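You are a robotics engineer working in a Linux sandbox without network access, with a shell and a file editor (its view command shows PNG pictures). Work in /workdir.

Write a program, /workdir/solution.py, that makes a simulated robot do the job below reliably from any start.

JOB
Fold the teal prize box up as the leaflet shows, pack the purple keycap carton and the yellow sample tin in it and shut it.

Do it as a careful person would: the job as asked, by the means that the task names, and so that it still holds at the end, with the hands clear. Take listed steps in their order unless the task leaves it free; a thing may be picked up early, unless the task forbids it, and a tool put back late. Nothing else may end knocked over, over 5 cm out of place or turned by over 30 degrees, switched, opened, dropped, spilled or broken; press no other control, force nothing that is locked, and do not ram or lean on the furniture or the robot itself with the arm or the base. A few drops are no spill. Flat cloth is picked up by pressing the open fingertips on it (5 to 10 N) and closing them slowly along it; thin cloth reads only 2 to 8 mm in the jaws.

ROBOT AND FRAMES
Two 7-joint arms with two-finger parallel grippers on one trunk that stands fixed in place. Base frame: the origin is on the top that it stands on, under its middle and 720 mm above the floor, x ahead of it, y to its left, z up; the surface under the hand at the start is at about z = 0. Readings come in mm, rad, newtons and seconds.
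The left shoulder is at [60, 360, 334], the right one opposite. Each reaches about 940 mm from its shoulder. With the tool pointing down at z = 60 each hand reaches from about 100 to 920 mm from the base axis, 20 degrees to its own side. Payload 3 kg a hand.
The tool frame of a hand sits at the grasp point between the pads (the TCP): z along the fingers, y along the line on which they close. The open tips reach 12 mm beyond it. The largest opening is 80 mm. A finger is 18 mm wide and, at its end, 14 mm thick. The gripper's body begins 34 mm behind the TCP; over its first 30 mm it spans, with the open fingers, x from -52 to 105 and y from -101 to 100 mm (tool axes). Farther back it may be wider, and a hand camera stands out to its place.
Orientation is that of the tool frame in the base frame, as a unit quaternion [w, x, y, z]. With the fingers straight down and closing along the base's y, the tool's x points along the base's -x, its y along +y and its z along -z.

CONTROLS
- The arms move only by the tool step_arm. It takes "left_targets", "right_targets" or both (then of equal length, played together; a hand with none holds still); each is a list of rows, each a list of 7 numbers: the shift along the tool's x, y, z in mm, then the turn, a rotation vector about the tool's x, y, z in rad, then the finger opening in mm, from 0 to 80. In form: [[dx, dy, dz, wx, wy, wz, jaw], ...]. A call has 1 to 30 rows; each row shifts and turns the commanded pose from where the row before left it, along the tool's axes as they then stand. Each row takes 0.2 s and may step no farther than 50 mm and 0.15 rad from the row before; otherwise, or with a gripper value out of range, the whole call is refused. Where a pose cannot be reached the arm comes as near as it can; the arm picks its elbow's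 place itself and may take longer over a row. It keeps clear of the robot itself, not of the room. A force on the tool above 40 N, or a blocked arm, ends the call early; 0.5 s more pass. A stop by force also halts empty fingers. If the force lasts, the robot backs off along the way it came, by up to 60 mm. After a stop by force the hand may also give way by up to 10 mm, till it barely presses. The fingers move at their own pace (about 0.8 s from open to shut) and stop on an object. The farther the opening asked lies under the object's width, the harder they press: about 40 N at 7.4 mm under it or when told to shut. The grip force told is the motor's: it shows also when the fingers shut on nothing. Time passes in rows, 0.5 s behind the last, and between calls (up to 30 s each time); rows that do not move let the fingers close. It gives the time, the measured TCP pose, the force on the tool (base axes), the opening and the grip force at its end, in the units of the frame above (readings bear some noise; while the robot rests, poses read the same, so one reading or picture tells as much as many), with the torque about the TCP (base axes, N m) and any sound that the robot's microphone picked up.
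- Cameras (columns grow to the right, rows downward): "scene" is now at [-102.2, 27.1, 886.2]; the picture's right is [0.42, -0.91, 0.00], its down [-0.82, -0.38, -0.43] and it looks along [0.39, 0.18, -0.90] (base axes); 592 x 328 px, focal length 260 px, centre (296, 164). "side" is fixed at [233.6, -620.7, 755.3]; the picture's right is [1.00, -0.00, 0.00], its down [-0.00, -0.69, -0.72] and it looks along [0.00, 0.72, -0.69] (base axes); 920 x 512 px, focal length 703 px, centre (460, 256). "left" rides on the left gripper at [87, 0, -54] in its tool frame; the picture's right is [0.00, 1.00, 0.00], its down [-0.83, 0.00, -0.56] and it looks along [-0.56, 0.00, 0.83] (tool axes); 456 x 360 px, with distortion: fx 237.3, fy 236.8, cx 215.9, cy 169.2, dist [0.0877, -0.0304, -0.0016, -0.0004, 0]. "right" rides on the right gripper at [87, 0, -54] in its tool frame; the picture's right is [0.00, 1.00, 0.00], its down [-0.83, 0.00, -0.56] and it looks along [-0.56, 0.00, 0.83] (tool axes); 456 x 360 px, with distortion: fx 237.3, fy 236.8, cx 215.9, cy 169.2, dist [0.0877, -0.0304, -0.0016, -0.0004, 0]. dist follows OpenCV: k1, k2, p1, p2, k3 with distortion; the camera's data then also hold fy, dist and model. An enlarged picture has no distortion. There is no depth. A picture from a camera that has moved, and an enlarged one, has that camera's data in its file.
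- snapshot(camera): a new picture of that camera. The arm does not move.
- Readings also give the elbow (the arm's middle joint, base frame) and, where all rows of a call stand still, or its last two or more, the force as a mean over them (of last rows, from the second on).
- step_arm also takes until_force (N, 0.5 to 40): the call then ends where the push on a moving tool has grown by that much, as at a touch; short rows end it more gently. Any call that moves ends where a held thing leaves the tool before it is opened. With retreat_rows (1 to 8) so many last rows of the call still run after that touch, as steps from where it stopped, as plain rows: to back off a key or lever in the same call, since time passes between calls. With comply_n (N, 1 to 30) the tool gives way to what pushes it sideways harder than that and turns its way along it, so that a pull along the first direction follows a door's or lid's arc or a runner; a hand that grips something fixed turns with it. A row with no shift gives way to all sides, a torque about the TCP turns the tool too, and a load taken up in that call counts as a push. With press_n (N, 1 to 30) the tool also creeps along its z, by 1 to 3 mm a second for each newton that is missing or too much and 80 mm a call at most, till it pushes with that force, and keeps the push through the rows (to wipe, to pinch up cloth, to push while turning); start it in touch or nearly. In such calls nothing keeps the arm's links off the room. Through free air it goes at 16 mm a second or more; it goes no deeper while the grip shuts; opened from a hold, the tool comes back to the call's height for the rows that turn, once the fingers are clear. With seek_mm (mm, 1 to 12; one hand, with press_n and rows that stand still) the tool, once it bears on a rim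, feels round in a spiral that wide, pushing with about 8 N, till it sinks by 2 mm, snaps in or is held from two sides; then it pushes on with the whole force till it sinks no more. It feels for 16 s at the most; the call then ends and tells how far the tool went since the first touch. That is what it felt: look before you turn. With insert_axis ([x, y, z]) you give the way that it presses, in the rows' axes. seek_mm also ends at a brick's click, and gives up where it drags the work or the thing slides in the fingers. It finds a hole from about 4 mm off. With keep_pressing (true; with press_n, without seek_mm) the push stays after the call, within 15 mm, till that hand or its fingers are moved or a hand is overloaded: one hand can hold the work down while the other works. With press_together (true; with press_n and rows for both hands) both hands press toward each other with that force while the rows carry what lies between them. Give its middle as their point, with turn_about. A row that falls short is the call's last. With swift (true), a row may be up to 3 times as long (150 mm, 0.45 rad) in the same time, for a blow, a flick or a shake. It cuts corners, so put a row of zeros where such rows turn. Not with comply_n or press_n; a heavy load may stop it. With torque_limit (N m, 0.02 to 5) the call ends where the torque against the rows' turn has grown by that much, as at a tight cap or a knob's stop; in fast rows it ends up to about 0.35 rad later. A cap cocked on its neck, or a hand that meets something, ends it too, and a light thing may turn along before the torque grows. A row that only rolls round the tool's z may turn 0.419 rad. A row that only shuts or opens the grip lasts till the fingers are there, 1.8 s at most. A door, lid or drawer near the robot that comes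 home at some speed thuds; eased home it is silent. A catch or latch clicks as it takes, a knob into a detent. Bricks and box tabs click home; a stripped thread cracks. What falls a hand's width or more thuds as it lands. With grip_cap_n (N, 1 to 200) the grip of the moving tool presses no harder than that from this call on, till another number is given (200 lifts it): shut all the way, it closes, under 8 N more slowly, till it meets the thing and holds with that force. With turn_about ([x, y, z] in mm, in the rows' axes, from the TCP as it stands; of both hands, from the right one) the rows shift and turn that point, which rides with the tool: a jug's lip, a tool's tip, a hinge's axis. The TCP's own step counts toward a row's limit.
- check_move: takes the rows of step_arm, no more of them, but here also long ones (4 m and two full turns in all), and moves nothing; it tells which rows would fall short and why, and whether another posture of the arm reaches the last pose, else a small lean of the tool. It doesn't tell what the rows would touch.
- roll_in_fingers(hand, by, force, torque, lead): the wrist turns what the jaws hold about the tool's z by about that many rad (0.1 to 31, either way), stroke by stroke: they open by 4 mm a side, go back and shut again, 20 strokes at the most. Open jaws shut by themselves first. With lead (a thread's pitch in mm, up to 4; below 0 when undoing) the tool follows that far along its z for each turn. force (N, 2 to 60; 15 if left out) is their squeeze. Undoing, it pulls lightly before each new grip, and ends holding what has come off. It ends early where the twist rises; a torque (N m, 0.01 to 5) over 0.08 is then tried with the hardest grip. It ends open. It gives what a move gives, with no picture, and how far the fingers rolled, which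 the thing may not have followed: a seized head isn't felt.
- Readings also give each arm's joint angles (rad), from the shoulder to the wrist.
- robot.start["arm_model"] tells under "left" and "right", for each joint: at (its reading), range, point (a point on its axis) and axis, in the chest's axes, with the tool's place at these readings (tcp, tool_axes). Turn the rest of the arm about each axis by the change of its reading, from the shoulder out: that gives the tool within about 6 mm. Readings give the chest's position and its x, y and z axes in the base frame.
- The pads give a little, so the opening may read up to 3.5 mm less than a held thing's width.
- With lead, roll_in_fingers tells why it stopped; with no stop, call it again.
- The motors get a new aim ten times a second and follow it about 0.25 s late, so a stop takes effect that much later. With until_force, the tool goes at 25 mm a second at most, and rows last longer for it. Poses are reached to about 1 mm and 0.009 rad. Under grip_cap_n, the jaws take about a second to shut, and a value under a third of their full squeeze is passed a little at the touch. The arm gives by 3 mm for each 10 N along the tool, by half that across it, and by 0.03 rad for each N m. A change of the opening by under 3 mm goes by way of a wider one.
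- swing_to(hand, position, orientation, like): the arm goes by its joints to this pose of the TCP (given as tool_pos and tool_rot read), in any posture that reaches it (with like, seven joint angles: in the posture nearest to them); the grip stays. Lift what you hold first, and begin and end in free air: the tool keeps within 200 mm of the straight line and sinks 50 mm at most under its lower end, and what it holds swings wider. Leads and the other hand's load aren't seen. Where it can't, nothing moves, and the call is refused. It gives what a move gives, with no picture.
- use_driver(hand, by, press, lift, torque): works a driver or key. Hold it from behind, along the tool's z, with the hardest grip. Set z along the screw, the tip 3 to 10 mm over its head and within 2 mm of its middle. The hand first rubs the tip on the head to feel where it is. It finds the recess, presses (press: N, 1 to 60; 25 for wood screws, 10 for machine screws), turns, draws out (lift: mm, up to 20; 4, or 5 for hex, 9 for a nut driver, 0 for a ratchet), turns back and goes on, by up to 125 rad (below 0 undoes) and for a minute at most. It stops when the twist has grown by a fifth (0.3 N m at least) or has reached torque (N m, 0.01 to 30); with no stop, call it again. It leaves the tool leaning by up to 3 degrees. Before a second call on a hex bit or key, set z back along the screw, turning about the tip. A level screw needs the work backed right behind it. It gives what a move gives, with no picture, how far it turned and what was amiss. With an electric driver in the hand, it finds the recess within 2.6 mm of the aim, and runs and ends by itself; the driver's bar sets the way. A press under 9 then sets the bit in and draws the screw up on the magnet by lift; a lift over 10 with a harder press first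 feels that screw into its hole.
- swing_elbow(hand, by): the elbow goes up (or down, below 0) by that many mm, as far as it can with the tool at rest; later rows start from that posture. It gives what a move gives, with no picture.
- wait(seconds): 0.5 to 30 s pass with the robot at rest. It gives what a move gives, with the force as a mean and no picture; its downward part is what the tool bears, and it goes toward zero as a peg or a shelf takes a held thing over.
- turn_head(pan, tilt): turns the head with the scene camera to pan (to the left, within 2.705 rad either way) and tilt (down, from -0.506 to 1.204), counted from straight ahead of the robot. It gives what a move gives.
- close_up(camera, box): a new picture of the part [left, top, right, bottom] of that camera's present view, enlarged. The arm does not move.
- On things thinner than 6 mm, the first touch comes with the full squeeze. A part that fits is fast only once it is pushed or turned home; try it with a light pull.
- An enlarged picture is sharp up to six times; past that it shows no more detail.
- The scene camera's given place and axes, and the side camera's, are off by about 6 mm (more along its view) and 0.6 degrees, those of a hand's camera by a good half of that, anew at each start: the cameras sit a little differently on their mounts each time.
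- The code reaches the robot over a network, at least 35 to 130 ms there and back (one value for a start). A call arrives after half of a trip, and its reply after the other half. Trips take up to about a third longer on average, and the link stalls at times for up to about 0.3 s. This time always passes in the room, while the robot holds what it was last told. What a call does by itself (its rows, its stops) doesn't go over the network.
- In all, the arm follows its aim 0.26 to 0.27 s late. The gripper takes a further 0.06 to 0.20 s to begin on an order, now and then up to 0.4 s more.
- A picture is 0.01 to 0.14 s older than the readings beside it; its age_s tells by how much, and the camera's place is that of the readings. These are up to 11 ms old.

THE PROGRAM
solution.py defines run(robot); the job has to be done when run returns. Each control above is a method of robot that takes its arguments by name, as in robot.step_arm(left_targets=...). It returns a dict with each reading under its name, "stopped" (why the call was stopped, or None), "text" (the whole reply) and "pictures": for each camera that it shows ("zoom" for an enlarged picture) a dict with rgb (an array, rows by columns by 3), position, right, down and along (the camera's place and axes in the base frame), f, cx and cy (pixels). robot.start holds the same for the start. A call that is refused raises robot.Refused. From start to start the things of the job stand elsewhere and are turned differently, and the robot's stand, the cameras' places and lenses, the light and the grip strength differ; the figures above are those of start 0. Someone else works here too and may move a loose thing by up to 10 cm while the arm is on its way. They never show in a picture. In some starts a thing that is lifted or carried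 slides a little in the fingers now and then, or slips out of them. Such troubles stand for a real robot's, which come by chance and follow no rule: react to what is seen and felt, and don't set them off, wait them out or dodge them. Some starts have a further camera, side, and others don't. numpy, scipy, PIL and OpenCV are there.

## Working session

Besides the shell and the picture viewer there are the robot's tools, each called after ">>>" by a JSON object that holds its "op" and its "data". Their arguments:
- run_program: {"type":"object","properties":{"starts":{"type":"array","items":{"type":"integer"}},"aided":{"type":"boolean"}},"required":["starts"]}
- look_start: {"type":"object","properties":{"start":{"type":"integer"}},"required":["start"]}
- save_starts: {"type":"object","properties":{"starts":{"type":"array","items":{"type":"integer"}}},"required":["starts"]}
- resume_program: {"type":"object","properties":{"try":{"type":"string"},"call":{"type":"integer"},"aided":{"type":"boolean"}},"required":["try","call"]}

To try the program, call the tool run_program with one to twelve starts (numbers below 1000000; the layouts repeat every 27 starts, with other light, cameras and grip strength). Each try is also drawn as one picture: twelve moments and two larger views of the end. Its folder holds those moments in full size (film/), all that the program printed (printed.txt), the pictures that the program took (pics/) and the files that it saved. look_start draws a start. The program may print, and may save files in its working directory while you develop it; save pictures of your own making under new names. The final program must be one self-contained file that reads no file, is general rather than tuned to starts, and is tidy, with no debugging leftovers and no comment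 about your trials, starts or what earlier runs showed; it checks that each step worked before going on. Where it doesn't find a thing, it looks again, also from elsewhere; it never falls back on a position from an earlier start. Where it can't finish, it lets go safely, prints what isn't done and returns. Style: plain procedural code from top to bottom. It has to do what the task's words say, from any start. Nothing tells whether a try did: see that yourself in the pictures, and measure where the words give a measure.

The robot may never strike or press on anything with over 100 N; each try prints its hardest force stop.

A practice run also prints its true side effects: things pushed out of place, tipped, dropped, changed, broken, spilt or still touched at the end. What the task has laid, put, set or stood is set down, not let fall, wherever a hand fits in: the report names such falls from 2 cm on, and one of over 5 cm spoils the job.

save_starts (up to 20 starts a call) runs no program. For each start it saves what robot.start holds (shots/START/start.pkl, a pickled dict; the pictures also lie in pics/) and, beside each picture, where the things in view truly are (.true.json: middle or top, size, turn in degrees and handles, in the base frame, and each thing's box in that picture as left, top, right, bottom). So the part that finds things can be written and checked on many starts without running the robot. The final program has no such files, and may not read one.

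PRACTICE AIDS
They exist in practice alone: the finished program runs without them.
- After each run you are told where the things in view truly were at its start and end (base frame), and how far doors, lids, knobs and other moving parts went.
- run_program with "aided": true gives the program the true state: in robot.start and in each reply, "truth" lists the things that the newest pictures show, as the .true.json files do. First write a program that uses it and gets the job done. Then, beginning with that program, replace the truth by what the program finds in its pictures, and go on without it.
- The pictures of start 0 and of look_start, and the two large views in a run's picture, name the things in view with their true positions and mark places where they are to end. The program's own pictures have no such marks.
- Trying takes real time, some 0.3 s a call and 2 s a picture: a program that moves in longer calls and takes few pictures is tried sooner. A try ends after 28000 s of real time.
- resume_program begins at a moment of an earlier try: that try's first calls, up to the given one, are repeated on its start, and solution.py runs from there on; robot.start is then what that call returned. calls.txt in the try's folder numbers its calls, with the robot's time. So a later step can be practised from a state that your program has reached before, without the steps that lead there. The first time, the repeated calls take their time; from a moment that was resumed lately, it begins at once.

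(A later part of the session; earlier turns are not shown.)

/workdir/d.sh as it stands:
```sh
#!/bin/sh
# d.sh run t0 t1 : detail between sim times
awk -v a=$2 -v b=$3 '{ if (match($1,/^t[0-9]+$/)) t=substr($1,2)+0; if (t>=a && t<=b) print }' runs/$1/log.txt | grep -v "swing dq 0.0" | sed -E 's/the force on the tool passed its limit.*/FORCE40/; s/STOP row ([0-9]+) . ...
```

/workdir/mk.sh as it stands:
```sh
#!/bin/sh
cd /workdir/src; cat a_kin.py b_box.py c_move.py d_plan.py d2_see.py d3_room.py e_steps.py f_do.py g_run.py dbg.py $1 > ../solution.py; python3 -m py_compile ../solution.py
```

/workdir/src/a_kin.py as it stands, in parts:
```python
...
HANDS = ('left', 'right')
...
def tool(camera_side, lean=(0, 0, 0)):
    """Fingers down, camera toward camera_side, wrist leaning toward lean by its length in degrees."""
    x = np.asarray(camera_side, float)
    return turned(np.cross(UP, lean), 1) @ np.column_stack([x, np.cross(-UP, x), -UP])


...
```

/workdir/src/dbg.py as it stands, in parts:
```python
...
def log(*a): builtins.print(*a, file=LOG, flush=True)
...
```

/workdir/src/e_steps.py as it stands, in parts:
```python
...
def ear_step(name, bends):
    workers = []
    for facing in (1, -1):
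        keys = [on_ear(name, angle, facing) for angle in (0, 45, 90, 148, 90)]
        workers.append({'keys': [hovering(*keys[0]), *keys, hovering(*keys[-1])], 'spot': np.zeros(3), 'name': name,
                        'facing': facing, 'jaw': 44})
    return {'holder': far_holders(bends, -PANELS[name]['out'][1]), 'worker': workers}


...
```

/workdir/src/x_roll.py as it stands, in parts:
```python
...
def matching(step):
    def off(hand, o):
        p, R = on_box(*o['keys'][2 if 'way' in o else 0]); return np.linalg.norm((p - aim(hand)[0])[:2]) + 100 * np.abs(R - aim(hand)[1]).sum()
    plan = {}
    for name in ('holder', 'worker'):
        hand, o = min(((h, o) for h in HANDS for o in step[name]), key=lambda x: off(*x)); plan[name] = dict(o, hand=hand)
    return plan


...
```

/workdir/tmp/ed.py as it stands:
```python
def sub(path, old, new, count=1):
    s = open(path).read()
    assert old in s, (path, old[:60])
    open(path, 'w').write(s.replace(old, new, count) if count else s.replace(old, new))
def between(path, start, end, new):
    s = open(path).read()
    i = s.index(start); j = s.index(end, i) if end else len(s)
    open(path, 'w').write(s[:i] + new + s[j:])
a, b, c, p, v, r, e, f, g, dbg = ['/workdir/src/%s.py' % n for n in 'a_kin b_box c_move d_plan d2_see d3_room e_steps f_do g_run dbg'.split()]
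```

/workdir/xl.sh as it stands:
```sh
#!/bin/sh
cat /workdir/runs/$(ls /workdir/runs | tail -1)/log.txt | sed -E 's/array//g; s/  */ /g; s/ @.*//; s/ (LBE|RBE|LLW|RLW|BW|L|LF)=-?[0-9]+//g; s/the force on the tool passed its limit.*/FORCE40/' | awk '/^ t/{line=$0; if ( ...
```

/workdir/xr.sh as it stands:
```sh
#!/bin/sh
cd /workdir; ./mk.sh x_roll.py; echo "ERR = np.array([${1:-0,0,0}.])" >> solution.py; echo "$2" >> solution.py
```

```bash
cd /workdir && cat src/g_run.py src/c_move.py src/dbg.py
```

```text
# ---------------------------------------------------------------- the job

SIDES = ['left side', 'right side']
EARS = ['left front ear', 'right front ear', 'left back ear', 'right back ear']
WINGS = ['left lid wing', 'right lid wing']
STAGES = [SIDES, EARS, ['front wall'], ['inner wall'], ['back wall'], WINGS + ['lid flap'], *[[name] for name in PRIZES], ['lid']]
ENOUGH = {**dict.fromkeys(SIDES, 62), **dict.fromkeys(EARS, 62), **dict.fromkeys(WINGS, 82),
          'front wall': 14, 'inner wall': 88, 'back wall': 12, 'lid flap': 42, 'lid': 86}


def is_done(name):
    return name not in state['prizes'] if name in PRIZES else state['bends'].get(name, 0) >= ENOUGH[name]


def step_for(name):
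    """What a step asks of the hands, the function that does it, and the folding angles that it may end at, the expected first."""
    bends = state['bends']

    def angles(expected):
        return [{name: angle} for angle in (expected, *np.arange(0., expected + 5, 4))]

    if name in PRIZES:
        return dict(put_step(name), act=put_in, outcomes=[{}])
    if name in EARS:
        return dict(ear_step(name, bends), act=fold_ear, outcomes=angles(85))
    if name == 'front wall':
        return dict(tip_step(name, 52, [(48, 25), (48, 12), (48, 38), (20, 25), (20, 12)], bends), act=tip_tray, outcomes=angles(23))
    if name == 'back wall':
        return dict(tip_step(name, 83, [(-42, 25), (-42, 40), (-10, 28), (-42, 10), (-10, 12), (25, 28), (25, 12)], bends),
                    act=tip_tray, outcomes=angles(21))
    if name == 'inner wall':
        shut = dict.fromkeys(LOCKED, 90.)
        sprung = [{**shut, **bends, 'front wall': front, 'wall top': 0.55 * bend, name: 0.45 * bend}
                  for front in np.arange(10., 90, 8) for bend in np.arange(0., 151, 15)]
        return dict(roll_step(bends), act=roll_front, outcomes=[shut | {name: 80.}, *sprung], latched=[shut])
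    if name == 'lid':
        ajar = [{'back wall': back, name: lid, 'lid flap': flap} for back, lid, flap in (
            (89, 93, 85), (88, 84, 85), (88, 76, 85), (85, 65, 60), (75, 55, 60), (60, 50, 60), (45, 25, 60))]
        return dict(lid_step(bends), act=shut_lid, outcomes=[*ajar, {}])
    peak, rest = (143, 81) if name in SIDES else (168, 94) if name in WINGS else (108, 57)
    return dict(flat_step(name, peak, bends), act=fold_flat, outcomes=angles(rest))


def rate(name, step, poses):
    """Scores and plans for a step at these poses of the box; no panel that it raises may lie under the robot's stand."""
    rim = step.get('raised', rim_points({**state['bends'], name: state['bends'].get(name, 0) + 15}))
    rim = placed(poses, rim[rim[:, 2] > 4])
    free = np.nonzero(np.where(rim[..., 2] > 240, lookup(state['space'], rim) - 35, lookup(state['stand'], rim)).min(-1) > -4)[0]
    found = dict(zip(free, assignments(step, poses[free]))) if len(free) else {}
    return [found.get(i, (-99., None)) for i in range(len(poses))]


def choose_place(steps, shunned):
    """A pose of the grid that is easy to get to and serves these steps well, and the best of their scores there."""
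    effort, before, room = pose_graph(state['bends'])
    poses = POSES.reshape(-1, 3)
    price = effort / (50 if is_flat() else 150) + np.clip(20 - room, 0, None) / 3
    for pose in shunned:
        price[pose_distance(poses, pose) < 45] += 8
    free = np.nonzero((room > 3) & np.isfinite(effort))[0]
    free = free[np.argsort(price[free] / 2 - state['random'].gumbel(size=len(free)))]
    best = (-99., None, -99.)
    for batch in np.split(free, [400, 1000, 2000, 3500, 5000])[:-1]:
        if len(batch) == 0 or best[2] > 14:
            break
        scores = np.array([[score for score, plan in rate(name, step, poses[batch])] for name, step in steps.items()])
        value = scores.max(0) + 4 * (scores > 12).sum(0) - price[batch]
        if value.max() > best[0] and scores[:, value.argmax()].max() > 0:
            best = value.max(), batch[value.argmax()], scores[:, value.argmax()].max()
    if best[1] is None:
        raise Trouble('there is no place where the arms could work on the box')
    log('PLACE', poses[best[1]] * [1, 1, 57.3], 'score %.0f effort %.0f room %.0f free %d' % (best[2], effort[best[1]], room[best[1]], len(free)))  #D
    return best[1:]


def carry_out(name, step, plan):
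    """Try a step once, then look at what came of it."""
    views, clicks = [], state['clicks']
    try:
        if name in PRIZES and not state['held']:
            pick_up(name, step['pick'])
        take_places(plan)
        step['act'](plan)
        leave_places(plan)
        views = [picture(role['hand']) for role in plan.values()]
    except Trouble as why:
        print('%s: %s' % (name, why))
        back_off()
    views = see_box(state['clicks'] > clicks and step.get('latched') or step['outcomes'], views)
    if state['held'] and not holds_prize(state['held']['hand']):
        state['held'] = None
    if name in PRIZES and not state['held']:
        state['prizes'][name] = pose = see_prize(name, views)
        if (np.abs((pose - state['pose']) * [1, 1, 0] @ pose_axes(state['pose']))[:2] < [75, 60]).all():
            del state['prizes'][name]
        update_map()


def undone():
    """The steps that are still to do, stage by stage."""
    stages = [[name for name in names if not is_done(name)] for names in STAGES]
    return [names for names in stages if names]


def work_through():
    """Do the steps of a stage in whichever order suits. Where the arms cannot get at any of them, slide the box first."""
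    tries, goal, wanted, shunned = Counter(), None, 10., []
    for turn in range(100):
        if not undone():
            return
        steps = {name: step_for(name) for name in undone()[0] if tries[name] < 5}
        if not steps:
            break
        for name, step in steps.items():
            for option in step['worker'] + step.get('holder', []):
                option['cost'] = option.get('cost', 0) + state['random'].normal(0, 3 * min(tries[name], 2))
        rated = {name: rate(name, step, state['pose'][None])[0] for name, step in steps.items()}
        name = max(rated, key=lambda name: rated[name][0])
        score, plan = rated[name]
        score -= 8 * sum(pose_distance(pose, state['pose']) < 45 for pose in shunned[1:])
        if score < wanted and (goal is None or pose_distance(POSES.reshape(-1, 3)[goal], state['pose']) < 15):
            shunned += [] if goal is None else [state['pose']]
            goal, best = choose_place(steps, shunned)
            wanted = min(best - 3, 4 if is_flat() else 12)
        if plan and score >= wanted:
            trace_plan(name, score, plan)  #D
            tries[name] += 1
            carry_out(name, steps[name], plan)
            goal, wanted, shunned = None, 10., [] if is_done(name) else shunned + [state['pose']]
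            continue
        try:
            slide(way_to(goal, pose_graph(state['bends'])[1]))
        except Trouble as why:
            print('sliding the box: %s' % why)
            back_off()
            shunned.append(POSES.reshape(-1, 3)[goal])
            goal = None
        see_box()
    raise Trouble('a step would not work')


def give_up():
    """Put back a prize that is still in the hand, and get the arms out of the way."""
    back_off()
    held = state['held']
    if held:
        travel({OTHER[held['hand']]: HOME, held['hand']: held['q'][0]})
        set_down(held['hand'], *held['origin'])
        rise(held['hand'])
    park()


def run(robot):
    state.update(robot=robot, random=np.random.default_rng(0), clicks=0, held=None, pose=np.zeros(3), bends={},
                 prizes=dict.fromkeys(PRIZES), heights=np.zeros(SHAPE[:2]), mounts=np.zeros((3, 6)), whites=np.ones((3, 3), 'f4'))
    note(robot.start)
    state['aim'] = {hand: tool_pose(hand) for hand in HANDS}
    state['jaw'] = dict.fromkeys(HANDS, 80.)
    state['passed'], state['refused'] = ({hand: [] for hand in HANDS} for _ in range(2))
    try:
        survey()
        work_through()
        print('The box is folded, packed and shut.')
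    except Trouble as why:
        print('Not finished, since %s. Not done: %s.' % (why, ', '.join(sum(undone(), []))))
        try:
            give_up()
        except Trouble as why:
            print('The arms could not be put away, since %s.' % why)


# ---------------------------------------------------------------- moving

def note(reply):
    state['reply'] = reply
    state['clicks'] += reply['text'].count('click')
    return reply


def reading(hand, name):
    return np.array(state['reply'][hand + '_' + name], float)


def tool_pose(hand):
    return reading(hand, 'tool_pos'), Rotation.from_quat(np.roll(reading(hand, 'tool_rot'), -1)).as_matrix()


def aim(hand):
    return state['aim'][hand]


def stepped(poses, step, turn):
    """Fill in a list of tool poses so that no step is longer than given."""
    path = [poses[0]]
    for (p0, R0), (p1, R1) in zip(poses, poses[1:]):
        twist = Rotation.from_matrix(R0.T @ R1).as_rotvec()
        count = int(max(np.linalg.norm(p1 - p0) / step, np.linalg.norm(twist) / turn) + 0.999) or 1
        path += [(p0 + (p1 - p0) * k, R0 @ Rotation.from_rotvec(twist * k).as_matrix())
                 for k in np.arange(1, count + 1) / count]
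    return path


def move(hand, way, jaw=None, step=40., turn=0.13, **manner):
    """Move through positions or poses (position, axes). Returns True if a touch ended the move; fails on other stops."""
    poses = [aim(hand)]
    for goal in way:
        poses.append(goal if isinstance(goal, tuple) else (goal, poses[-1][1]))
    path = stepped(poses, step, turn)
    if jaw is not None:
        state['jaw'][hand] = float(jaw)
    while len(path) > 1:
        part = path[:31]
        rows = [[*(R0.T @ (p1 - p0)).tolist(), *Rotation.from_matrix(R0.T @ R1).as_rotvec().tolist(), state['jaw'][hand]]
                for (p0, R0), (p1, R1) in zip(part, part[1:])]
        reply = note(state['robot'].step_arm(**{hand + '_targets': rows}, **manner))
        why = str(reply['stopped'] or '')
        row = int((re.findall(r'row (\d+)', why) or [len(rows)])[0])
        seen = state['aim'][hand] = tool_pose(hand)
        if 'left the tool' in why:
            path = stepped([seen] + (path[row + 1:] or path[-1:]), step, turn)
        elif 'until_force' in manner and 'line' in why:
            (p0, R), (p1, _) = part[row - 1:row + 1]
            line = (p1 - p0) / max(np.linalg.norm(p1 - p0), 1e-6)
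            state['aim'][hand] = p0 + line * ((seen[0] - p0) @ line), R
            trace_move(hand, aim(hand)[0], reply)  #D
            return True
        elif 'until_force' in manner and 'passed its limit' in why:
            trace_move(hand, seen[0], reply)  #D
            return True
        elif why or 'out of reach' in reply['text']:
            trace_move(hand, seen[0], reply)  #D
            raise Trouble('the %s hand was stopped or fell short' % hand)
        else:
            p, R = part[-1]
            state['aim'][hand] = np.append(p[:2], seen[0][2]) if 'press_n' in manner else p, R
            path = path[30:]
        trace_move(hand, aim(hand)[0], reply)  #D
    return False


def stay(hand, rows, **manner):
    move(hand, [aim(hand)[0]] * rows, **manner)


def settle(hand):
    """In free air the hand is where it was told to be; take that up again if the count has drifted."""
    p, R = tool_pose(hand)
    if np.linalg.norm(p - aim(hand)[0]) > 1.6:
        state['aim'][hand] = p, aim(hand)[1]


def lower(hand, p, R, jaw=None):
    """Come down onto a pose from above, slowing down toward the end."""
    move(hand, [(p + 32 * UP, R), p + 20 * UP], jaw)
    settle(hand)
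    move(hand, [p + 10 * UP, p + 3 * UP, p])


def rise(hand, height=None):
    """Lift the hand straight up. The first step is long enough to take any pressure off at once."""
    p = aim(hand)[0]
    top = np.append(p[:2], max(HOVER if height is None else height, p[2] + 30))
    move(hand, [p + 25 * UP, top])
    settle(hand)
    if aim(hand)[0][2] < top[2] - 4:
        move(hand, [top])


def swing(hand, q):
    """Go to a posture by the joints. Returns False if the robot refuses."""
    robot = state['robot']
    p, R = chain(hand, q)[:2]
    try:
        reply = note(robot.swing_to(hand=hand, position=p.tolist(), like=q.tolist(),
                                    orientation=np.roll(Rotation.from_matrix(R).as_quat(), 1).tolist()))
    except robot.Refused as why:  #D
        log('  REFUSED swing', hand, q.round(2).tolist(), joints(OTHER[hand]).tolist(), why)  #D
        state['refused'][hand].append(q)  #D
        return False  #D
    except robot.Refused:
        state['refused'][hand].append(q)
        return False
    state['aim'][hand] = p, R
    state['passed'][hand].append(q)
    trace_swing(hand, q, reply)  #D
    if reply['stopped'] or np.linalg.norm(tool_pose(hand)[0] - p) > 6:
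        state['aim'][hand] = tool_pose(hand)
        raise Trouble('the %s arm did not get to its place' % hand)
    return True


# ---- debugging layer
import time, pickle, builtins
np.set_printoptions(precision=1, suppress=True, linewidth=200)
LOG = open('log.txt', 'w')
FULL = open('full.txt', 'w')
TRUE = {}
SPLIT = 5
def log(*a): builtins.print(*a, file=LOG, flush=True)
def print(*a): log('PRINT', *a); builtins.print(*a)
def absorb(reply):
    for t in reply.get('truth') or []: TRUE[t['name'].replace('teal prize box', '').strip()] = t
_note = note
def note(reply):
    builtins.print(reply['text'], '\n', file=FULL, flush=True)
    absorb(reply)
    return _note(reply)
_view_of = view_of
def view_of(camera, reply):
    absorb(reply); state['npic'] = state.get('npic', 0) + 1
    return dict(_view_of(camera, reply), raw=(camera, {'pictures': reply['pictures']}, {k: v for k, v in state['reply'].items() if 'joint a' in k or 'opening' in k}))
def true_bends():
    return {n: t['now'] for n, t in TRUE.items() if 'now' in t}
def true_pose():
    b = TRUE['']; return np.array([b['centre'][0], b['centre'][1], np.radians(b['yaw'])])
def short(n): return ''.join(w[0] for w in n.split()).upper()
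def angles():
    if '' not in TRUE: return ''
    return ' '.join(f"{short(n)}={a:.0f}" for n, a in sorted(true_bends().items()) if abs(a) > 0.4) + ' @' + str([TRUE[''].get(k) for k in ('centre', 'yaw', 'tilt')]).replace('.0', '')
def trace_move(hand, p, reply):
    B = pose_axes(state.get('pose', np.zeros(3))).T; m = tool_pose(hand)[0]; c = state.get('pose', np.zeros(3)) * [1, 1, 0]
    extra = [l[:130] for l in reply['text'].split('\n') if l and not l.startswith(('left_', 'right_', 'chest', 'head', 't:', 'stopped', 'stops so', 'left joints', 'right joints')) and 'changed by as' not in l]
    stop = 'STOP ' + str(reply['stopped'])[11:70] if reply['stopped'] else ''
    log(f"  t{reply['t']:.0f} {hand[0]}", B @ (m - c), 'e', B @ (m - p), 'F', B @ reading(hand, 'contact_force'), 'j', reply[hand + '_opening'], stop, extra or '')
def trace_swing(hand, q, reply):
    d = np.abs(joints(hand) - q).max()
    log(f"  t{reply['t']:.0f} {hand[0]} swing dq {d:.2f} e", tool_pose(hand)[0] - aim(hand)[0], reply['stopped'] or '')
def ang(text=''): log('    >', text, angles(), state['reply'].get('sound') or '')
def pose_error(pose, true):
    return np.append(((pose - true) * [1, 1, 0] @ pose_axes(true))[:2], np.degrees(wrapped(pose[2] - true[2])))
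def dump(kind, views, **more):
    state['ndump'] = state.get('ndump', 0) + 1
    pickle.dump(dict(kind=kind, raw=[v['raw'] for v in views], true=dict(TRUE), **{k: state[k] for k in ('pose', 'bends', 'mounts', 'whites')},
                     heights=state['heights'].astype('f2'), **more), open('look%03d.pkl' % state['ndump'], 'wb'))
    return state['ndump']
def trace_look(kind, fit, views, outcome=None):
    err = pose_error(fit['pose'], true_pose()) if '' in TRUE else ''
    log('LOOK', dump(kind, views, outcome=outcome), kind, 'pic', state['npic'], 'share %.2f len %d' % (fit['share'], fit['length']), 'moved', pose_error(fit['pose'], state['pose']), 'err', err,
        {short(n): (round(float(a)), round(float(fit['bends'][n])), true_bends().get(n)) for n, a in (outcome or {}).items()} or '')
def trace_prize(name, seen, views):
    t = TRUE.get(name); err = pose_error(seen, np.array([*t['centre'][:2], np.radians(t['yaw'])])) if t and seen is not None else seen
    log('PRIZE', dump(name, views), name, 'score %.2f' % state.get('score', 0), 'err', err)
def trace_plan(name, score, plan):
    log('PLAN', name, round(score), 't', state['reply']['t'], state['pose'] * [1, 1, 57.3], {r: (plan[r]['hand'], plan[r]['spot'].round(), plan[r]['keys'][1][1][:, 0], plan[r]['keys'][1][1][:, 2]) for r in plan})
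def trace_route(case):
    log('NOROUTE', case[0], [q.round(2).tolist() for q in case[1:]])
    pickle.dump((case, {k: state.get(k) for k in ('pose', 'bends', 'heights', 'table top', 'prizes', 'board')}), open('route%d.pkl' % (time.time() * 100 % 1e7), 'wb'))
```

```bash
cd /workdir && cat src/d_plan.py src/b_box.py
```

```text
# ---------------------------------------------------------------- planning

CELL = 10.
CORNER = np.array([-400., -900., 0.])
SHAPE = (135, 181, 75)
CELLS = CORNER + CELL * np.stack(np.meshgrid(*map(np.arange, SHAPE[:2]), 0, indexing='ij'), -1)[:, :, 0]
GRID = [np.arange(40., 561, 20), np.arange(-440., 501, 20), np.radians(np.arange(-180., 180, 10))]
POSES = np.stack(np.meshgrid(*GRID, indexing='ij'), -1)
HOVER = 105.
TWISTS = np.array([0., 0.35, -0.35, 0.7, -0.7, 0.87, -0.87, 1.05, -1.05])
ROOMY = 22.
HOME = np.array([-1.15, -0.3, 0., 2.2, 0., 1.25, -0.5])


def lookup(field, points):
    index = (points - CORNER)[..., :field.ndim] / CELL
    return ndimage.map_coordinates(field, np.moveaxis(index, -1, 0), order=1, mode='nearest')


def least_over_grid(field, points):
    """For each pose of the grid, the least value of a map under these points of the box."""
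    fine = ndimage.zoom(field, [(2 * n - 1) / n for n in field.shape], order=1)
    rows, columns = (np.round((GRID[i] - CORNER[i]) * 2 / CELL).astype(int) for i in (0, 1))
    least = np.empty(POSES.shape[:3])
    for i, yaw in enumerate(GRID[2]):
        shift = np.round(placed([0, 0, yaw], points) * 2 / CELL).astype(int)
        least[..., i] = fine[np.clip(rows[:, None, None] + shift[:, 0], 0, fine.shape[0] - 1),
                             np.clip(columns[:, None] + shift[:, 1], 0, fine.shape[1] - 1)].min(-1)
    return least


def map_room(heights, table):
    """Turn a map of the things' heights and of the table top into distances, with the robot's stand added."""
    z = CELL * np.arange(SHAPE[2])
    x, y = CELLS[..., 0, None], CELLS[..., 1, None]
    pole = np.hypot(x + 0.2 * np.maximum(z - 130, 0), y) < np.where(z <= 130, 44, 28)
    feet = np.hypot(x - np.clip(x, -20, 60), np.abs(y) - 360)
    shoulders = np.sqrt((x - SHOULDER[0]) ** 2 + (np.abs(y) + SHOULDER[1]) ** 2 + (z - SHOULDER[2]) ** 2) < 100
    solid = ((z < heights[..., None]) & (heights[..., None] > 0)) | pole | shoulders | (feet < np.where(z < 180, 105, 78)) & (z < 280)
    state['space'] = (CELL * ndimage.distance_transform_edt(~solid) - CELL / 2).astype('f4')
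    state['stand'] = signed_distance(((np.hypot(x, y) < 56) | (feet < 78))[..., 0])
    state['ground'] = signed_distance(heights > 0)
    state['table'] = -signed_distance(table)


def signed_distance(inside):
    return CELL * np.where(inside, 0.5 - ndimage.distance_transform_edt(inside), ndimage.distance_transform_edt(~inside) - 0.5)


def ball_gap(a, b, ra=WIDE, rb=WIDE):
    """Smallest gap between two sets of balls."""
    square = (a * a).sum(-1)[..., :, None] + (b * b).sum(-1)[..., None, :] - 2 * a @ b.swapaxes(-1, -2)
    return (np.sqrt(np.maximum(square, 0)) - ra[:, None] - rb).min((-1, -2))


def freedom(hand, q, by_joints=False):
    """The room that an arm has toward its joints' ends, singular postures, the things around and itself, and its balls."""
    balls, jacobian = chain(hand, q)[2:]
    room = slack(q)
    if not by_joints:
        strain = np.trace(np.linalg.inv(jacobian @ jacobian.swapaxes(-1, -2) + 1e-6 * np.eye(6)), axis1=-1, axis2=-2)
        room = np.minimum(room, 350 * (strain ** -0.5 - 0.025))
    around = (lookup(state['space'], balls[..., FIRST_FREE:, :]) - RADII[FIRST_FREE:]).min(-1)
    above = (balls[..., FIRST_FREE:FIRST_WRIST + 6, 2] - RADII[FIRST_FREE:FIRST_WRIST + 6]).min(-1) - 55
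    own = ball_gap(balls[..., :FIRST_FREE, :], balls[..., FIRST_WRIST:, :], RADII[:FIRST_FREE], RADII[FIRST_WRIST:]) - 28
    return np.min([room, around, above, own], 0), balls


def body_gap(p, R, points, jaw=None):
    """Gap between the gripper's body and points or the table, in the same axes. With jaw, the fingers count for points that stand up."""
    local = (points - p) @ R
    outside = np.maximum(BODY[:, 0] - local[:, None], local[:, None] - BODY[:, 1]).max(-1).min()
    if jaw is not None:
        beside = np.abs(local[points[:, 2] > 12] - [0, 0, -11]) - [PAD[0] + 3, jaw / 2 + PAD[1] + 3, 23]
        outside = min(outside, beside.max(-1).min(initial=99))
    return min(outside, p[2] + np.minimum(BODY[:, 0] * R[2], BODY[:, 1] * R[2]).sum(-1).min())


def ways(hand, options, poses, keep):
    """For each box pose, the best few postures in which an arm can go through the key poses of one of the options."""
    if not options:
        return {}
    p = placed(poses, np.array([[key[0] for key in option['keys']] for option in options]))
    R = pose_axes(poses)[:, None, None] @ np.array([[key[1] for key in option['keys']] for option in options])
    hand_balls = p[..., None, :] + (BALLS[6][:, :3] - LINKS[6]) @ R.swapaxes(-1, -2)
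    near = (lookup(state['space'], hand_balls) - BALLS[6][:, 3]).min((-1, -2))
    on_table = lookup(state['table'], placed(poses, np.array([option['spot'] for option in options])))
    which, choice = np.nonzero((near > 0) & (on_table > 25))
    q = posture(hand, p[which, choice][:, None], R[which, choice][:, None], TWISTS[:, None])
    fair = (slack(q).min(-1) > 8) & (np.abs(np.diff(q[..., [4, 5, 6]], axis=-2)).max((-1, -2), initial=0) < 1.2)
    pair, twist = np.nonzero(fair & (np.cumsum(fair, 1) <= (9 if len(poses) == 1 else 3)))
    q, which, choice = q[pair, twist], which[pair], choice[pair]
    p, R, room = p[which, choice], R[which, choice], np.full(len(q), 99.)
    for k in range(1, q.shape[1] if len(poses) == 1 and len(q) else 0):
        q[:, k], turn = q[:, k - 1], Rotation.from_matrix(R[:, k] @ R[:, k - 1].swapaxes(1, 2)).as_rotvec()
        for part in (0.25, 0.5, 0.75, 1):
            goal = p[:, k - 1] + part * (p[:, k] - p[:, k - 1])
            q[:, k] = follow(hand, q[:, k], goal, Rotation.from_rotvec(part * turn).as_matrix() @ R[:, k - 1])
            room = np.minimum(room, freedom(hand, q[:, k])[0])
    at_keys, balls = freedom(hand, q)
    room = np.minimum(room, at_keys.min(-1))
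    for refused in state['refused'][hand]:
        room[np.abs(q[:, 0] - refused).max(-1) < 0.15] = 0
    liking = np.array([option.get('cost', 0.) for option in options])[choice] + 3 * np.abs(TWISTS[twist])
    liking += 25 * (np.clip(q[:, 0, 0] - 1.55, 0, None) + np.clip(-0.6 - q[:, 0, 1], 0, None))
    order = np.lexsort((liking - np.minimum(room, ROOMY), which))
    best = {}
    for i in order[room[order] > 0]:
        if len(best.setdefault(which[i], [])) < keep:
            best[which[i]].append(i)
    return {n: {'room': room[i], 'cost': liking[i], 'q': q[i], 'balls': balls[i], 'choice': choice[i]} for n, i in best.items()}


def assignments(step, poses):
    """For each box pose, the best way to share a step between the arms: a score and each role's hand, option and posture."""
    results = [(-99., None)] * len(poses)
    keep = 80 if len(poses) == 1 else 16
    for worker in step.get('hands', HANDS):
        working = ways(worker, step['worker'], poses, keep // 2)
        open_poses = sorted(working)
        if not open_poses:
            continue
        if 'holder' not in step:
            for n, work in working.items():
                room = np.minimum(work['room'], ball_gap(work['balls'], chain(OTHER[worker], HOME)[2]).min(-1))
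                score = np.where(room > 7, np.minimum(room, ROOMY) - 0.5 * work['cost'], -99)
                w = score.argmax()
                if score[w] > results[n][0]:
                    results[n] = score[w], {'worker': dict(step['worker'][work['choice'][w]], hand=worker, q=work['q'][w])}
            continue
        holding = ways(OTHER[worker], step['holder'], poses[open_poses], keep)
        for i, held in holding.items():
            n = open_poses[i]
            work = working[n]
            a, b = held['balls'][:, None], work['balls'][None]
            gaps = np.minimum(ball_gap(a[:, :, -1:], b).min(-1), ball_gap(a[:, :, 0], b[:, :, 0]))
            room = np.minimum(np.minimum(held['room'][:, None], work['room']), gaps)
            score = np.where(room > 7, np.minimum(room, ROOMY) - 0.5 * (held['cost'][:, None] + work['cost']), -99)
            h, w = np.unravel_index(score.argmax(), score.shape)
            if score[h, w] > results[n][0]:
                results[n] = score[h, w], {
                    'holder': dict(step['holder'][held['choice'][h]], hand=OTHER[worker], q=held['q'][h]),
                    'worker': dict(step['worker'][work['choice'][w]], hand=worker, q=work['q'][w])}
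    return results


def joints(hand):
    return reading(hand, 'joint angles')


def find_route(hand, start, goal, other):
    """Postures that take an arm from start to goal, clear of the things, the box and the other arm's posture; or None.

    Routes grow from both ends toward random postures until two of them meet.
    """
    case = hand, start, goal, other  #D
    other = chain(OTHER[hand], other)[2]
    if ball_gap(chain(hand, goal)[2], other) < 2:
        return None
    box = rim_points(state['bends'])
    box = np.vstack([placed(state['pose'], box[box[:, 2] > 70][::2]), -999 * UP])
    random, ends = state['random'], np.array([start, goal])

    def room_of(q):
        room, balls = freedom(hand, q, by_joints=True)
        return np.min([room, ball_gap(balls, other), (balls[..., 2] - RADII).min(-1) - 62,
                       ball_gap(balls, box, RADII, np.full(len(box), 8.))], 0)

    def advance(a, b):
        q = np.linspace(a, b, int(np.abs(b - a).max() / 0.09) + 6, axis=1)
        wanted = np.minimum((room_of(ends) - 3 + 60 * np.abs(q[..., None, :] - ends).max(-1)).min(-1), 25) - attempt / 3
        count = np.cumprod(room_of(q) > wanted, 1).sum(1)
        return q[np.arange(len(q)), np.maximum(count - 2, 0) + (count == q.shape[1])], count == q.shape[1]

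    def apart(a, b):
        return np.linalg.norm((a - b) * [1.5, 1.5, 1, 1, 0.5, 0.5, 0.3], axis=-1)

    trees, targets = ([[start]], [[goal]]), ends.mean(0)[None]
    for attempt in range(36):
        met = np.ones(len(targets), bool)
        for tree in trees:
            tips = np.array([route[-1] for route in tree])
            nearest = apart(targets[:, None], tips).argmin(1)
            reached, arrived = advance(tips[nearest], targets)
            tree += [tree[i] + [q] for i, q in zip(nearest, reached)]
            met &= arrived
        routes = [np.array(trees[0][i] + trees[1][i][-2::-1]) for i in np.nonzero(met)[0] - len(targets)]
        if routes:
            route = min(routes, key=lambda route: apart(route[1:], route[:-1]).sum())
            kept = [0]
            while kept[-1] < len(route) - 1:
                ahead = route[kept[-1] + 1:]
                kept.append(kept[-1] + 1 + np.nonzero(advance(np.tile(route[kept[-1]], (len(ahead), 1)), ahead)[1])[0].max(initial=0))
            return route[kept]
        p, R = chain(hand, ends)[:2]
        lifted = follow(hand, np.tile(ends, (6, 1, 1)), p + random.uniform([-30, -30, 0], [30, 30, 150], (6, 2, 3)), R)
        mixed = random.dirichlet([1, 1, 0.2 + attempt / 10], 24) @ np.vstack([lifted[0], HOME])
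        grown = np.array([tree[i][-1] for tree in trees for i in random.integers(len(tree), size=8)])
        targets = np.vstack([*lifted, *state['passed'][hand][-6:], mixed + random.normal(0, 0.1 * min(attempt, 6), (24, 7)),
                             grown + random.normal(0, 0.15, (16, 7))])
        targets = np.clip(targets, LOW + 0.1, HIGH - 0.1)
    trace_route(case)  #D
    return None


def travel(goals):
    """Take the arms by their joints to these postures, one after the other; if need be, one first makes way for the other."""
    for attempt in range(4):
        now = {hand: joints(hand) for hand in HANDS}
        moves = [(hand, q) for hand, q in goals.items() if np.abs(q - now[hand]).max() > 0.02][::(-1) ** attempt]
        orders = [moves, moves[::-1]][:len(moves) or 1] + [
            [(hand, HOME), (OTHER[hand], goals.get(OTHER[hand], now[OTHER[hand]])), (hand, goals.get(hand, now[hand]))]
            for hand in HANDS]
        for order in orders:
            postures, routes = dict(now), []
            for hand, q in order:
                route = find_route(hand, postures[hand], q, postures[OTHER[hand]])
                if route is None:
                    break
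                postures[hand] = q
                routes.append((hand, route))
            else:
                break
        else:
            break
        if all(swing(hand, q) for hand, route in routes for q0, q1 in zip(route, route[1:]) if np.abs(q1 - q0).max() > 0.02
               for q in np.linspace(q0, q1, int(np.abs(q1 - q0).max() / 1.4) + 2)[1:]):
            return
    raise Trouble('the arms have no free way')


def park():
    travel({hand: HOME for hand in sorted(HANDS, key=lambda hand: np.abs(joints(hand) - HOME)[:2].sum())})


# ---------------------------------------------------------------- the box
# Box axes: u across, v toward the lid, from the middle of the floor. A pose is x, y and the direction of u.

def whole(half):
    return half + [(-u, v) for u, v in half[::-1]]


def panel(parent, outward, crease, outline):
    outline = np.array([(u, v, 0.) for u, v in outline])
    outward = np.array([*outward, 0.])
    rim = [np.linspace(a, b, int(np.linalg.norm(b - a) / 14) + 2)[:-1] for a, b in zip(outline, np.roll(outline, -1, 0))]
    along = np.cross(outward, UP)
    middle = ((outline @ along).max() + (outline @ along).min()) / 2
    return {'parent': parent, 'out': outward, 'axis': along, 'hinge': outward * crease + along * middle + 1.5 * UP,
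            'reach': (outline @ outward).max() - crease, 'outline': outline + 1.5 * UP,
            'rim': np.concatenate(rim) + 1.5 * UP}


PANELS = {
    'floor': panel(None, (0, 1), 0, whole([(89.5, -76.5), (89.5, 76.5)])),
    'front wall': panel('floor', (0, -1), 76.5, whole([(89, -129.5), (89, -76.5)])),
    'wall top': panel('front wall', (0, -1), 129.5, whole([(86, -136.3), (86, -129.5)])),
    'inner wall': panel('wall top', (0, -1), 136.3, whole([(83, -185), (86, -136.3)])),
    'back wall': panel('floor', (0, 1), 76.5, whole([(89, 76.5), (89, 129.6)])),
    'lid': panel('back wall', (0, 1), 129.6, whole([(85, 129.6), (85, 272.7)])),
    'lid flap': panel('lid', (0, 1), 272.7, whole([(80, 272.7), (68, 316)]))}
for sign, word in ((1, 'right'), (-1, 'left')):
    PANELS[word + ' side'] = panel('floor', (sign, 0), 89.5, [
        (sign * u, v) for u, v in ((89.5, -73), (142.5, -73), (142.5, 73), (89.5, 73))])
    PANELS[word + ' lid wing'] = panel('lid', (sign, 0), 85, [
        (sign * u, v) for u, v in ((85, 135), (100, 143), (117, 161), (128.5, 185), (128.5, 247), (85, 264))])
    for end, place in ((-1, ' front ear'), (1, ' back ear')):
        PANELS[word + place] = panel(word + ' side', (0, end), 73, [
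            (sign * u, end * v) for u, v in ((92, 73), (139.5, 73), (139.5, 112), (130, 131.5), (92, 131.5))])
LOCKED = ['front wall', 'wall top', 'inner wall', 'left side', 'right side', 'left front ear', 'right front ear']


def panel_frames(bends):
    """For each panel, the turn and shift that take it from the flat sheet to its place under these folding angles."""
    frames = {'floor': (np.eye(3), np.zeros(3))}
    for name, part in PANELS.items():
        if part['parent']:
            R, t = frames[part['parent']]
            F = turned(part['axis'], bends.get(name, 0.))
            frames[name] = R @ F, t + R @ (part['hinge'] - F @ part['hinge'])
    return frames


def rim_points(bends, without=()):
    return np.concatenate([PANELS[name]['rim'] @ R.T + t for name, (R, t) in panel_frames(bends).items()
                           if name not in without])


def pose_axes(pose):
    pose = np.asarray(pose)
    return spin(np.broadcast_to(np.eye(3), pose.shape[:-1] + (3, 3)), pose[..., 2], True)


def placed(pose, points):
    """Points in box axes, put into the base frame for one pose or for many."""
    pose = np.asarray(pose)
    moved = np.reshape(points, (-1, 3)) @ pose_axes(pose).swapaxes(-1, -2) + (pose * [1, 1, 0])[..., None, :]
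    return moved.reshape(pose.shape[:-1] + np.shape(points))


def on_box(p, R):
    """A tool pose in box axes, put into the base frame."""
    return placed(state['pose'], p), pose_axes(state['pose']) @ R
```

```bash
cd /workdir && PYTHONPATH=tmp python3 - <<'E'
from ed import *
sub('src/x_roll.py', """        hand, o = min(((h, o) for h in HANDS for o in step[name]), key=lambda x: off(*x)); plan[name] = dict(o, hand=hand)
""", """        cands = [(h, o) for h in HANDS for o in step[name] if name == 'holder' or h != plan['holder']['hand'] and o['shift'][0] * plan['holder']['keys'][1][0][0] < 0]
        hand, o = min(cands, key=lambda x: off(*x)); plan[name] = dict(o, hand=hand); log(name, hand, off(hand, o))
""")
E
./xr.sh -1,-1,0 "SPLIT=5"; ./d.sh 063_start0 0 9999 | grep -n -A12 "PLAN inner" | head -30
```

```text
340:PLAN inner wall 16 t 783.5 [279.6 281.9 -10.3] {'holder': ('left', ([0., 0., 0.]), ([ 0. , -0.9, 0.5]), ([ 0. , -0.5, -0.9])), 'worker': ('right', ([ -0., -130., -0.]), ([1., 0., 0
341- t796 l [ 89.6 53.8 104.9] e [ 0.1 -0.2 -0.1] F [-0.6 -0.6 0.4] j 44.3 
342- t798 r [ -60.3 -239.1 85.2] e [-0.3 -0. 0.2] F [0. 0.3 1.3] j 57.5 
343-LOOK 35 hover pic 64 share 0.98 len 574 moved [-0.6 -0.8 0.9] err [-1. -1. 0.5] 
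344- t799 l [89.6 67.2 65.4] e [ 0.1 1.2 -0.4] F [ 0.9 -0.6 0.1] j 44.3 
345- t800 l [89.2 53.9 45.4] e [-0.3 -0.1 0.4] F [ 0.4 0.2 -0.6] j 44.3 
346- t802 l [89.3 54.2 45.4] e [-0.2 0.2 0.4] F [1.7 0.3 0.4] j 2.5 
347- > pinched FW=10 IW=1 LBE=83 LFE=83 LS=80 RBE=83 RFE=84 RS=90 WT=1 @[[279, 283, 2], -10, 0] 
348- t804 l [89.8 54.4 45. ] e [0.3 0.4 0. ] F [-2.8 -1.4 21.6] j 2.5 
349- t805 r [ -59.7 -238.6 36.9] e [0.3 0.5 0.8] F [0.7 1.1 0. ] j 57.5 
350- t806 r [ -59.2 -239.4 16.4] e [ 0.8 -0.3 0.3] F [-0. 0.2 -0.3] j 57.5 
351- t807 r [ -59.5 -233. 16.2] e [ 0.5 -1.1 0.1] F [-0.5 -2.3 -0.1] j 57.1 
352- t814 r [ -59.5 -100.8 103.4] e [ 0.5 -0.4 0.3] F [ 1.2 -3.3 2.9] j 57.0 
```

>>> {"op": "resume_program", "data": {"try": "063_start0", "call": 436, "aided": true}}

```text
start 0: the program ran to its end; ended at 813 s after 6 calls; force stops 0; side effects: tee orange was pushed out of place; picture: runs/067_start0/film.png
truly, at the start (base frame, mm): teal prize box middle [246.0, 215.0, 2.0], turned 149.0 degrees; purple keycap carton middle [407.0, 18.0, 16.0], turned 23.0 degrees; teal prize box inside top [245.0, 213.0, 3.0], turned 149.0 degrees; yellow sample tin middle [482.0, 50.0, 16.0], turned 23.0 degrees; prizes board middle [448.0, 23.0, 4.0], turned 23.0 degrees; teal prize box inner wall middle [329.0, 354.0, 2.0], turned to -0.0 degrees (shut 90.0, open 0.0); teal prize box wall top middle [314.0, 329.0, 2.0], turned to -0.0 degrees (shut 90.0, open 0.0); teal prize box left front ear middle [398.0, 243.0, 2.0], turned to -0.0 degrees (shut 90.0, open 0.0); teal prize box front wall middle [299.0, 303.0, 2.0], turned to -0.0 degrees (shut 90.0, open 0.0); teal prize box left side middle [345.0, 155.0, 2.0], turned to -0.0 degrees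 (shut 90.0, open 0.0); orange t-shirt middle [361.0, -231.0, 28.0]; teal prize box left back ear middle [292.0, 67.0, 2.0], turned to 0.0 degrees (shut 90.0, open 0.0); teal prize box right front ear middle [199.0, 362.0, 2.0], turned to -0.0 degrees (shut 90.0, open 0.0)
truly, at the end (base frame, mm): teal prize box middle [280.0, 283.0, 2.0], turned -10.0 degrees; purple keycap carton middle [407.0, 18.0, 16.0], turned 23.0 degrees; teal prize box inside top [281.0, 284.0, 3.0], turned -10.0 degrees; yellow sample tin middle [482.0, 50.0, 16.0], turned 23.0 degrees; teal prize box left front ear middle [203.0, 219.0, 33.0], turned to 83.5 degrees (shut 90.0, open 0.0); teal prize box right back ear middle [380.0, 367.0, 30.0], turned to 23.8 degrees (shut 90.0, open 0.0); teal prize box right side middle [374.0, 266.0, 28.0], turned to 78.6 degrees (shut 90.0, open 0.0); teal prize box wall top middle [257.0, 152.0, 11.0], turned to 1.2 degrees (shut 90.0, open 0.0); teal prize box front wall middle [262.0, 181.0, 6.0], turned to 9.6 degrees (shut 90.0, open 0.0); teal prize box left side middle [188.0, 299.0, 28.0], turned to 80.5 degrees (shut 90.0, open 0.0); teal prize box inner wall middle [252.0, 124.0, 17.0], turned to 0.6 degrees (shut 90.0, open 0.0); teal prize box back wall middle [298.0, 384.0, 2.0], turned to -0.1 degrees (shut 90.0, open 0.0); teal prize box right front ear middle [332.0, 193.0, 33.0], turned to 78.9 degrees (shut 90.0, open 0.0); teal prize box left back ear middle [230.0, 369.0, 33.0], turned to 83.4 degrees (shut 90.0, open 0.0); teal prize box right lid wing middle [420.0, 466.0, 1.0], turned to 0.5 degrees (shut 90.0, open 0.0); teal prize box lid middle [315.0, 481.0, 1.0], turned to -0.0 degrees (shut 90.0, open 0.0)
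truly, parts that move: teal prize box inner wall turns from 90 (shut) to 0 (open) degrees: -0 at the start, -0 to 0.6 on the way, 0.6 at the end; teal prize box wall top turns from 90 (shut) to 0 (open) degrees: -0 at the start, -0 to 1.2 on the way, 1.2 at the end; teal prize box left front ear turns from 90 (shut) to 0 (open) degrees: -0 at the start, -0 to 83.5 on the way, 83.5 at the end; teal prize box front wall turns from 90 (shut) to 0 (open) degrees: -0 at the start, -0 to 9.6 on the way, 9.6 at the end; teal prize box left side turns from 90 (shut) to 0 (open) degrees: -0 at the start, -0 to 80.5 on the way, 80.5 at the end; teal prize box left back ear turns from 90 (shut) to 0 (open) degrees: 0 at the start, 0 to 83.4 on the way, 83.4 at the end; teal prize box right front ear turns from 90 (shut) to 0 (open) degrees: -0 at the start, -0 to 78.9 on the way, 78.9 at the end; teal prize box right back ear turns from 90 (shut) to 0 (open) degrees: 23.8 at the start, 23.8 to 23.8 on the way, 23.8 at the end
the right hand was stopped or fell short
```

```bash
cd /workdir && ./xl.sh
```

```text
  > start FW=10 IW=1 LFE=84 LS=80 RFE=79 RS=79 WT=1
 holder left 2.752025693548276
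 worker right 499.4392998646804
 t811 r [ -81.9 -106.1 98.7] e [0. 0. 0.] F [ 0. -0.7 0.6] j 57.6 ['right hand out of reach, approached as far as the arm can: row 8 (row 8: the arm w
 t811 r [ -81.9 -106.1 98.7] e [0. 0. 0.] F [ 0. -0.7 0.6] j 57.6 ['right hand out of reach, approached as far as the arm can: row 8 (row 8: the arm w
 t811 r [ -81.9 -106.1 98.7] e [0. 0. 0.] F [ 0. -0.7 0.6] j 57.6 ['right hand out of reach, approached as far as the arm can: row 8 (row 8: the arm w
```

```bash
cd /workdir && sed -n 430,442p runs/063_start0/calls.txt | cut -c1-200; cat runs/067_start0/log.txt | cut -c1-400; head -30 runs/067_start0/full.txt | cut -c1-200
```

```text
430 783.5 s close_up
431 786.8 s swing_to
432 789.6 s swing_to
433 793.2 s swing_to
434 795.1 s swing_to
435 796.3 s step_arm
436 797.5 s step_arm
437 797.5 s snapshot
438 797.6 s snapshot
439 798.8 s step_arm
440 800.2 s step_arm
441 802.4 s step_arm
442 804.1 s step_arm
    > start FW=10 IW=1 LBE=83 LFE=84 LS=80 RBE=24 RFE=79 RLW=0 RS=79 WT=1 @[[280, 283, 2], -10, 0] 
holder left 2.752025693548276
worker right 499.4392998646804
  t809 l [ 89.1  54.3 104.9] e [-0.4  0.3 -0.1] F [-0.6 -0.3 -0.9] j 44.1  
  t811 r [ -81.9 -106.1   98.7] e [0. 0. 0.] F [ 0.  -0.7  0.6] j 57.6  ['right hand out of reach, approached as far as the arm can: row 8 (row 8: the arm would meet the other arm; short by 3.0 mm and 0.0']
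PRINT the right hand was stopped or fell short
[array([ 0.1, -0.1,  0.1]), array([ 0.1,  0. , -0. ])]
    > end FW=10 IW=1 LBE=83 LFE=84 LS=80 RBE=24 RFE=79 RLW=0 RS=79 WT=1 @[[280, 283, 2], -10, 0] 
t: 807.8
left_tool_pos: [377.5, 319.3, 104.8]
left_tool_rot: [-0.198, -0.62, 0.741, -0.165]
left_contact_force: [-0.7, 1.1, 0.3]
left_mean force: [-0.05, 0.0, -0.03]
left_wrist_torque: [-0.01, -0.01, 0.0]
left_opening: 44.1
left_grip_force: 0.1
left_joint angles: [1.312, -0.658, -1.691, 2.882, -0.431, 0.494, 1.487]
left_elbow: [86.2, 573.3, 579.7]
right_tool_pos: [177.6, 57.3, 85.1]
right_tool_rot: [0.001, 0.996, -0.089, 0.002]
right_contact_force: [-0.6, 0.1, 0.1]
right_mean force: [0.06, 0.04, 0.11]
right_wrist_torque: [-0.01, 0.0, -0.01]
right_opening: 57.6
right_grip_force: 0.1
right_joint angles: [0.04, 0.527, 1.11, 2.536, -0.974, 0.581, -0.984]
right_elbow: [249.1, -279.5, 589.8]
right joints allow a turn about the tool's z of: [3.491, -2.793]
chest position: [0.1, -0.0, 334.0]
chest axes: [[1.0, 0.0, 0.0], [0.0, 1.0, 0.0], [0.0, 0.0, 1.0]]
head pan, tilt: [-0.002, 1.203]
stops so far: 1, the hardest at 40 N 

t: 808.8
left_tool_pos: [376.0, 320.2, 104.9]
left_tool_rot: [-0.198, -0.619, 0.742, -0.165]
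left_contact_force: [-0.6, -0.2, -0.9]
left_wrist_torque: [0.0, -0.01, -0.04]
```

```bash
cd /workdir && PYTHONPATH=tmp python3 - <<'E'
from ed import *
sub(e, """    for facing in (1, -1):
        R = tool(facing * U)
        for sign in (1, -1):
            keys = [(p + sign""", """    for facing in (1, -1):
        for sign in (1, -1):
            R = tool(facing * U)
            keys = [(p + sign""")
E
./xr.sh -1,-1,0 "SPLIT=5"
```

```text
(no output)
```

>>> {"op": "resume_program", "data": {"try": "063_start0", "call": 436, "aided": true}}

```text
start 0: the program ran to its end; ended at 812 s after 6 calls; force stops 0; side effects: tee orange was pushed out of place; picture: runs/068_start0/film.png
truly, at the start (base frame, mm): teal prize box middle [246.0, 215.0, 2.0], turned 149.0 degrees; purple keycap carton middle [407.0, 18.0, 16.0], turned 23.0 degrees; teal prize box inside top [245.0, 213.0, 3.0], turned 149.0 degrees; yellow sample tin middle [482.0, 50.0, 16.0], turned 23.0 degrees; prizes board middle [448.0, 23.0, 4.0], turned 23.0 degrees; teal prize box inner wall middle [329.0, 354.0, 2.0], turned to -0.0 degrees (shut 90.0, open 0.0); teal prize box wall top middle [314.0, 329.0, 2.0], turned to -0.0 degrees (shut 90.0, open 0.0); teal prize box left front ear middle [398.0, 243.0, 2.0], turned to -0.0 degrees (shut 90.0, open 0.0); teal prize box front wall middle [299.0, 303.0, 2.0], turned to -0.0 degrees (shut 90.0, open 0.0); teal prize box left side middle [345.0, 155.0, 2.0], turned to -0.0 degrees (shut 90.0, open 0.0); orange t-shirt middle [361.0, -231.0, 28.0]; teal prize box left back ear middle [292.0, 67.0, 2.0], turned to 0.0 degrees (shut 90.0, open 0.0); teal prize box right front ear middle [199.0, 362.0, 2.0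], turned to -0.0 degrees (shut 90.0, open 0.0)
truly, at the end (base frame, mm): teal prize box middle [280.0, 283.0, 2.0], turned -10.0 degrees; purple keycap carton middle [407.0, 18.0, 16.0], turned 23.0 degrees; teal prize box inside top [281.0, 284.0, 3.0], turned -10.0 degrees; yellow sample tin middle [482.0, 50.0, 16.0], turned 23.0 degrees; teal prize box left front ear middle [203.0, 219.0, 33.0], turned to 83.5 degrees (shut 90.0, open 0.0); teal prize box left side middle [188.0, 299.0, 28.0], turned to 80.5 degrees (shut 90.0, open 0.0); teal prize box right back ear middle [380.0, 367.0, 30.0], turned to 23.8 degrees (shut 90.0, open 0.0); teal prize box right side middle [374.0, 266.0, 28.0], turned to 78.6 degrees (shut 90.0, open 0.0); teal prize box left back ear middle [230.0, 369.0, 33.0], turned to 83.4 degrees (shut 90.0, open 0.0); teal prize box back wall middle [298.0, 384.0, 2.0], turned to -0.1 degrees (shut 90.0, open 0.0); teal prize box front wall middle [262.0, 181.0, 6.0], turned to 9.6 degrees (shut 90.0, open 0.0); teal prize box right front ear middle [332.0, 193.0, 33.0], turned to 78.9 degrees (shut 90.0, open 0.0); teal prize box wall top middle [257.0, 152.0, 11.0], turned to 1.2 degrees (shut 90.0, open 0.0); teal prize box inner wall middle [252.0, 124.0, 17.0], turned to 0.6 degrees (shut 90.0, open 0.0); teal prize box right lid wing middle [420.0, 466.0, 1.0], turned to 0.5 degrees (shut 90.0, open 0.0); teal prize box lid middle [315.0, 481.0, 1.0], turned to -0.0 degrees (shut 90.0, open 0.0)
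truly, parts that move: teal prize box inner wall turns from 90 (shut) to 0 (open) degrees: -0 at the start, -0 to 0.6 on the way, 0.6 at the end; teal prize box wall top turns from 90 (shut) to 0 (open) degrees: -0 at the start, -0 to 1.2 on the way, 1.2 at the end; teal prize box left front ear turns from 90 (shut) to 0 (open) degrees: -0 at the start, -0 to 83.5 on the way, 83.5 at the end; teal prize box front wall turns from 90 (shut) to 0 (open) degrees: -0 at the start, -0 to 9.6 on the way, 9.6 at the end; teal prize box left side turns from 90 (shut) to 0 (open) degrees: -0 at the start, -0 to 80.5 on the way, 80.5 at the end; teal prize box left back ear turns from 90 (shut) to 0 (open) degrees: 0 at the start, 0 to 83.4 on the way, 83.4 at the end; teal prize box right front ear turns from 90 (shut) to 0 (open) degrees: -0 at the start, -0 to 78.9 on the way, 78.9 at the end; teal prize box right back ear turns from 90 (shut) to 0 (open) degrees: 23.8 at the start, 23.8 to 23.8 on the way, 23.8 at the end
the right hand was stopped or fell short
```

```bash
cd /workdir && ./xl.sh
```

```text
  > start FW=10 IW=1 LFE=84 LS=80 RFE=79 RS=79 WT=1
 holder left 2.752025693548276
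 worker right 2.7426958253055624
 t811 r [-92.7 -39.8 103.9] e [0. 0. 0.] F [ 0.3 0.2 -0.2] j 57.6 ["right hand out of reach, approached as far as the arm can: row 6 (row 6: the arm w
 t811 r [-92.7 -39.8 103.9] e [0. 0. 0.] F [ 0.3 0.2 -0.2] j 57.6 ["right hand out of reach, approached as far as the arm can: row 6 (row 6: the arm w
 t811 r [-92.7 -39.8 103.9] e [0. 0. 0.] F [ 0.3 0.2 -0.2] j 57.6 ["right hand out of reach, approached as far as the arm can: row 6 (row 6: the arm w
```

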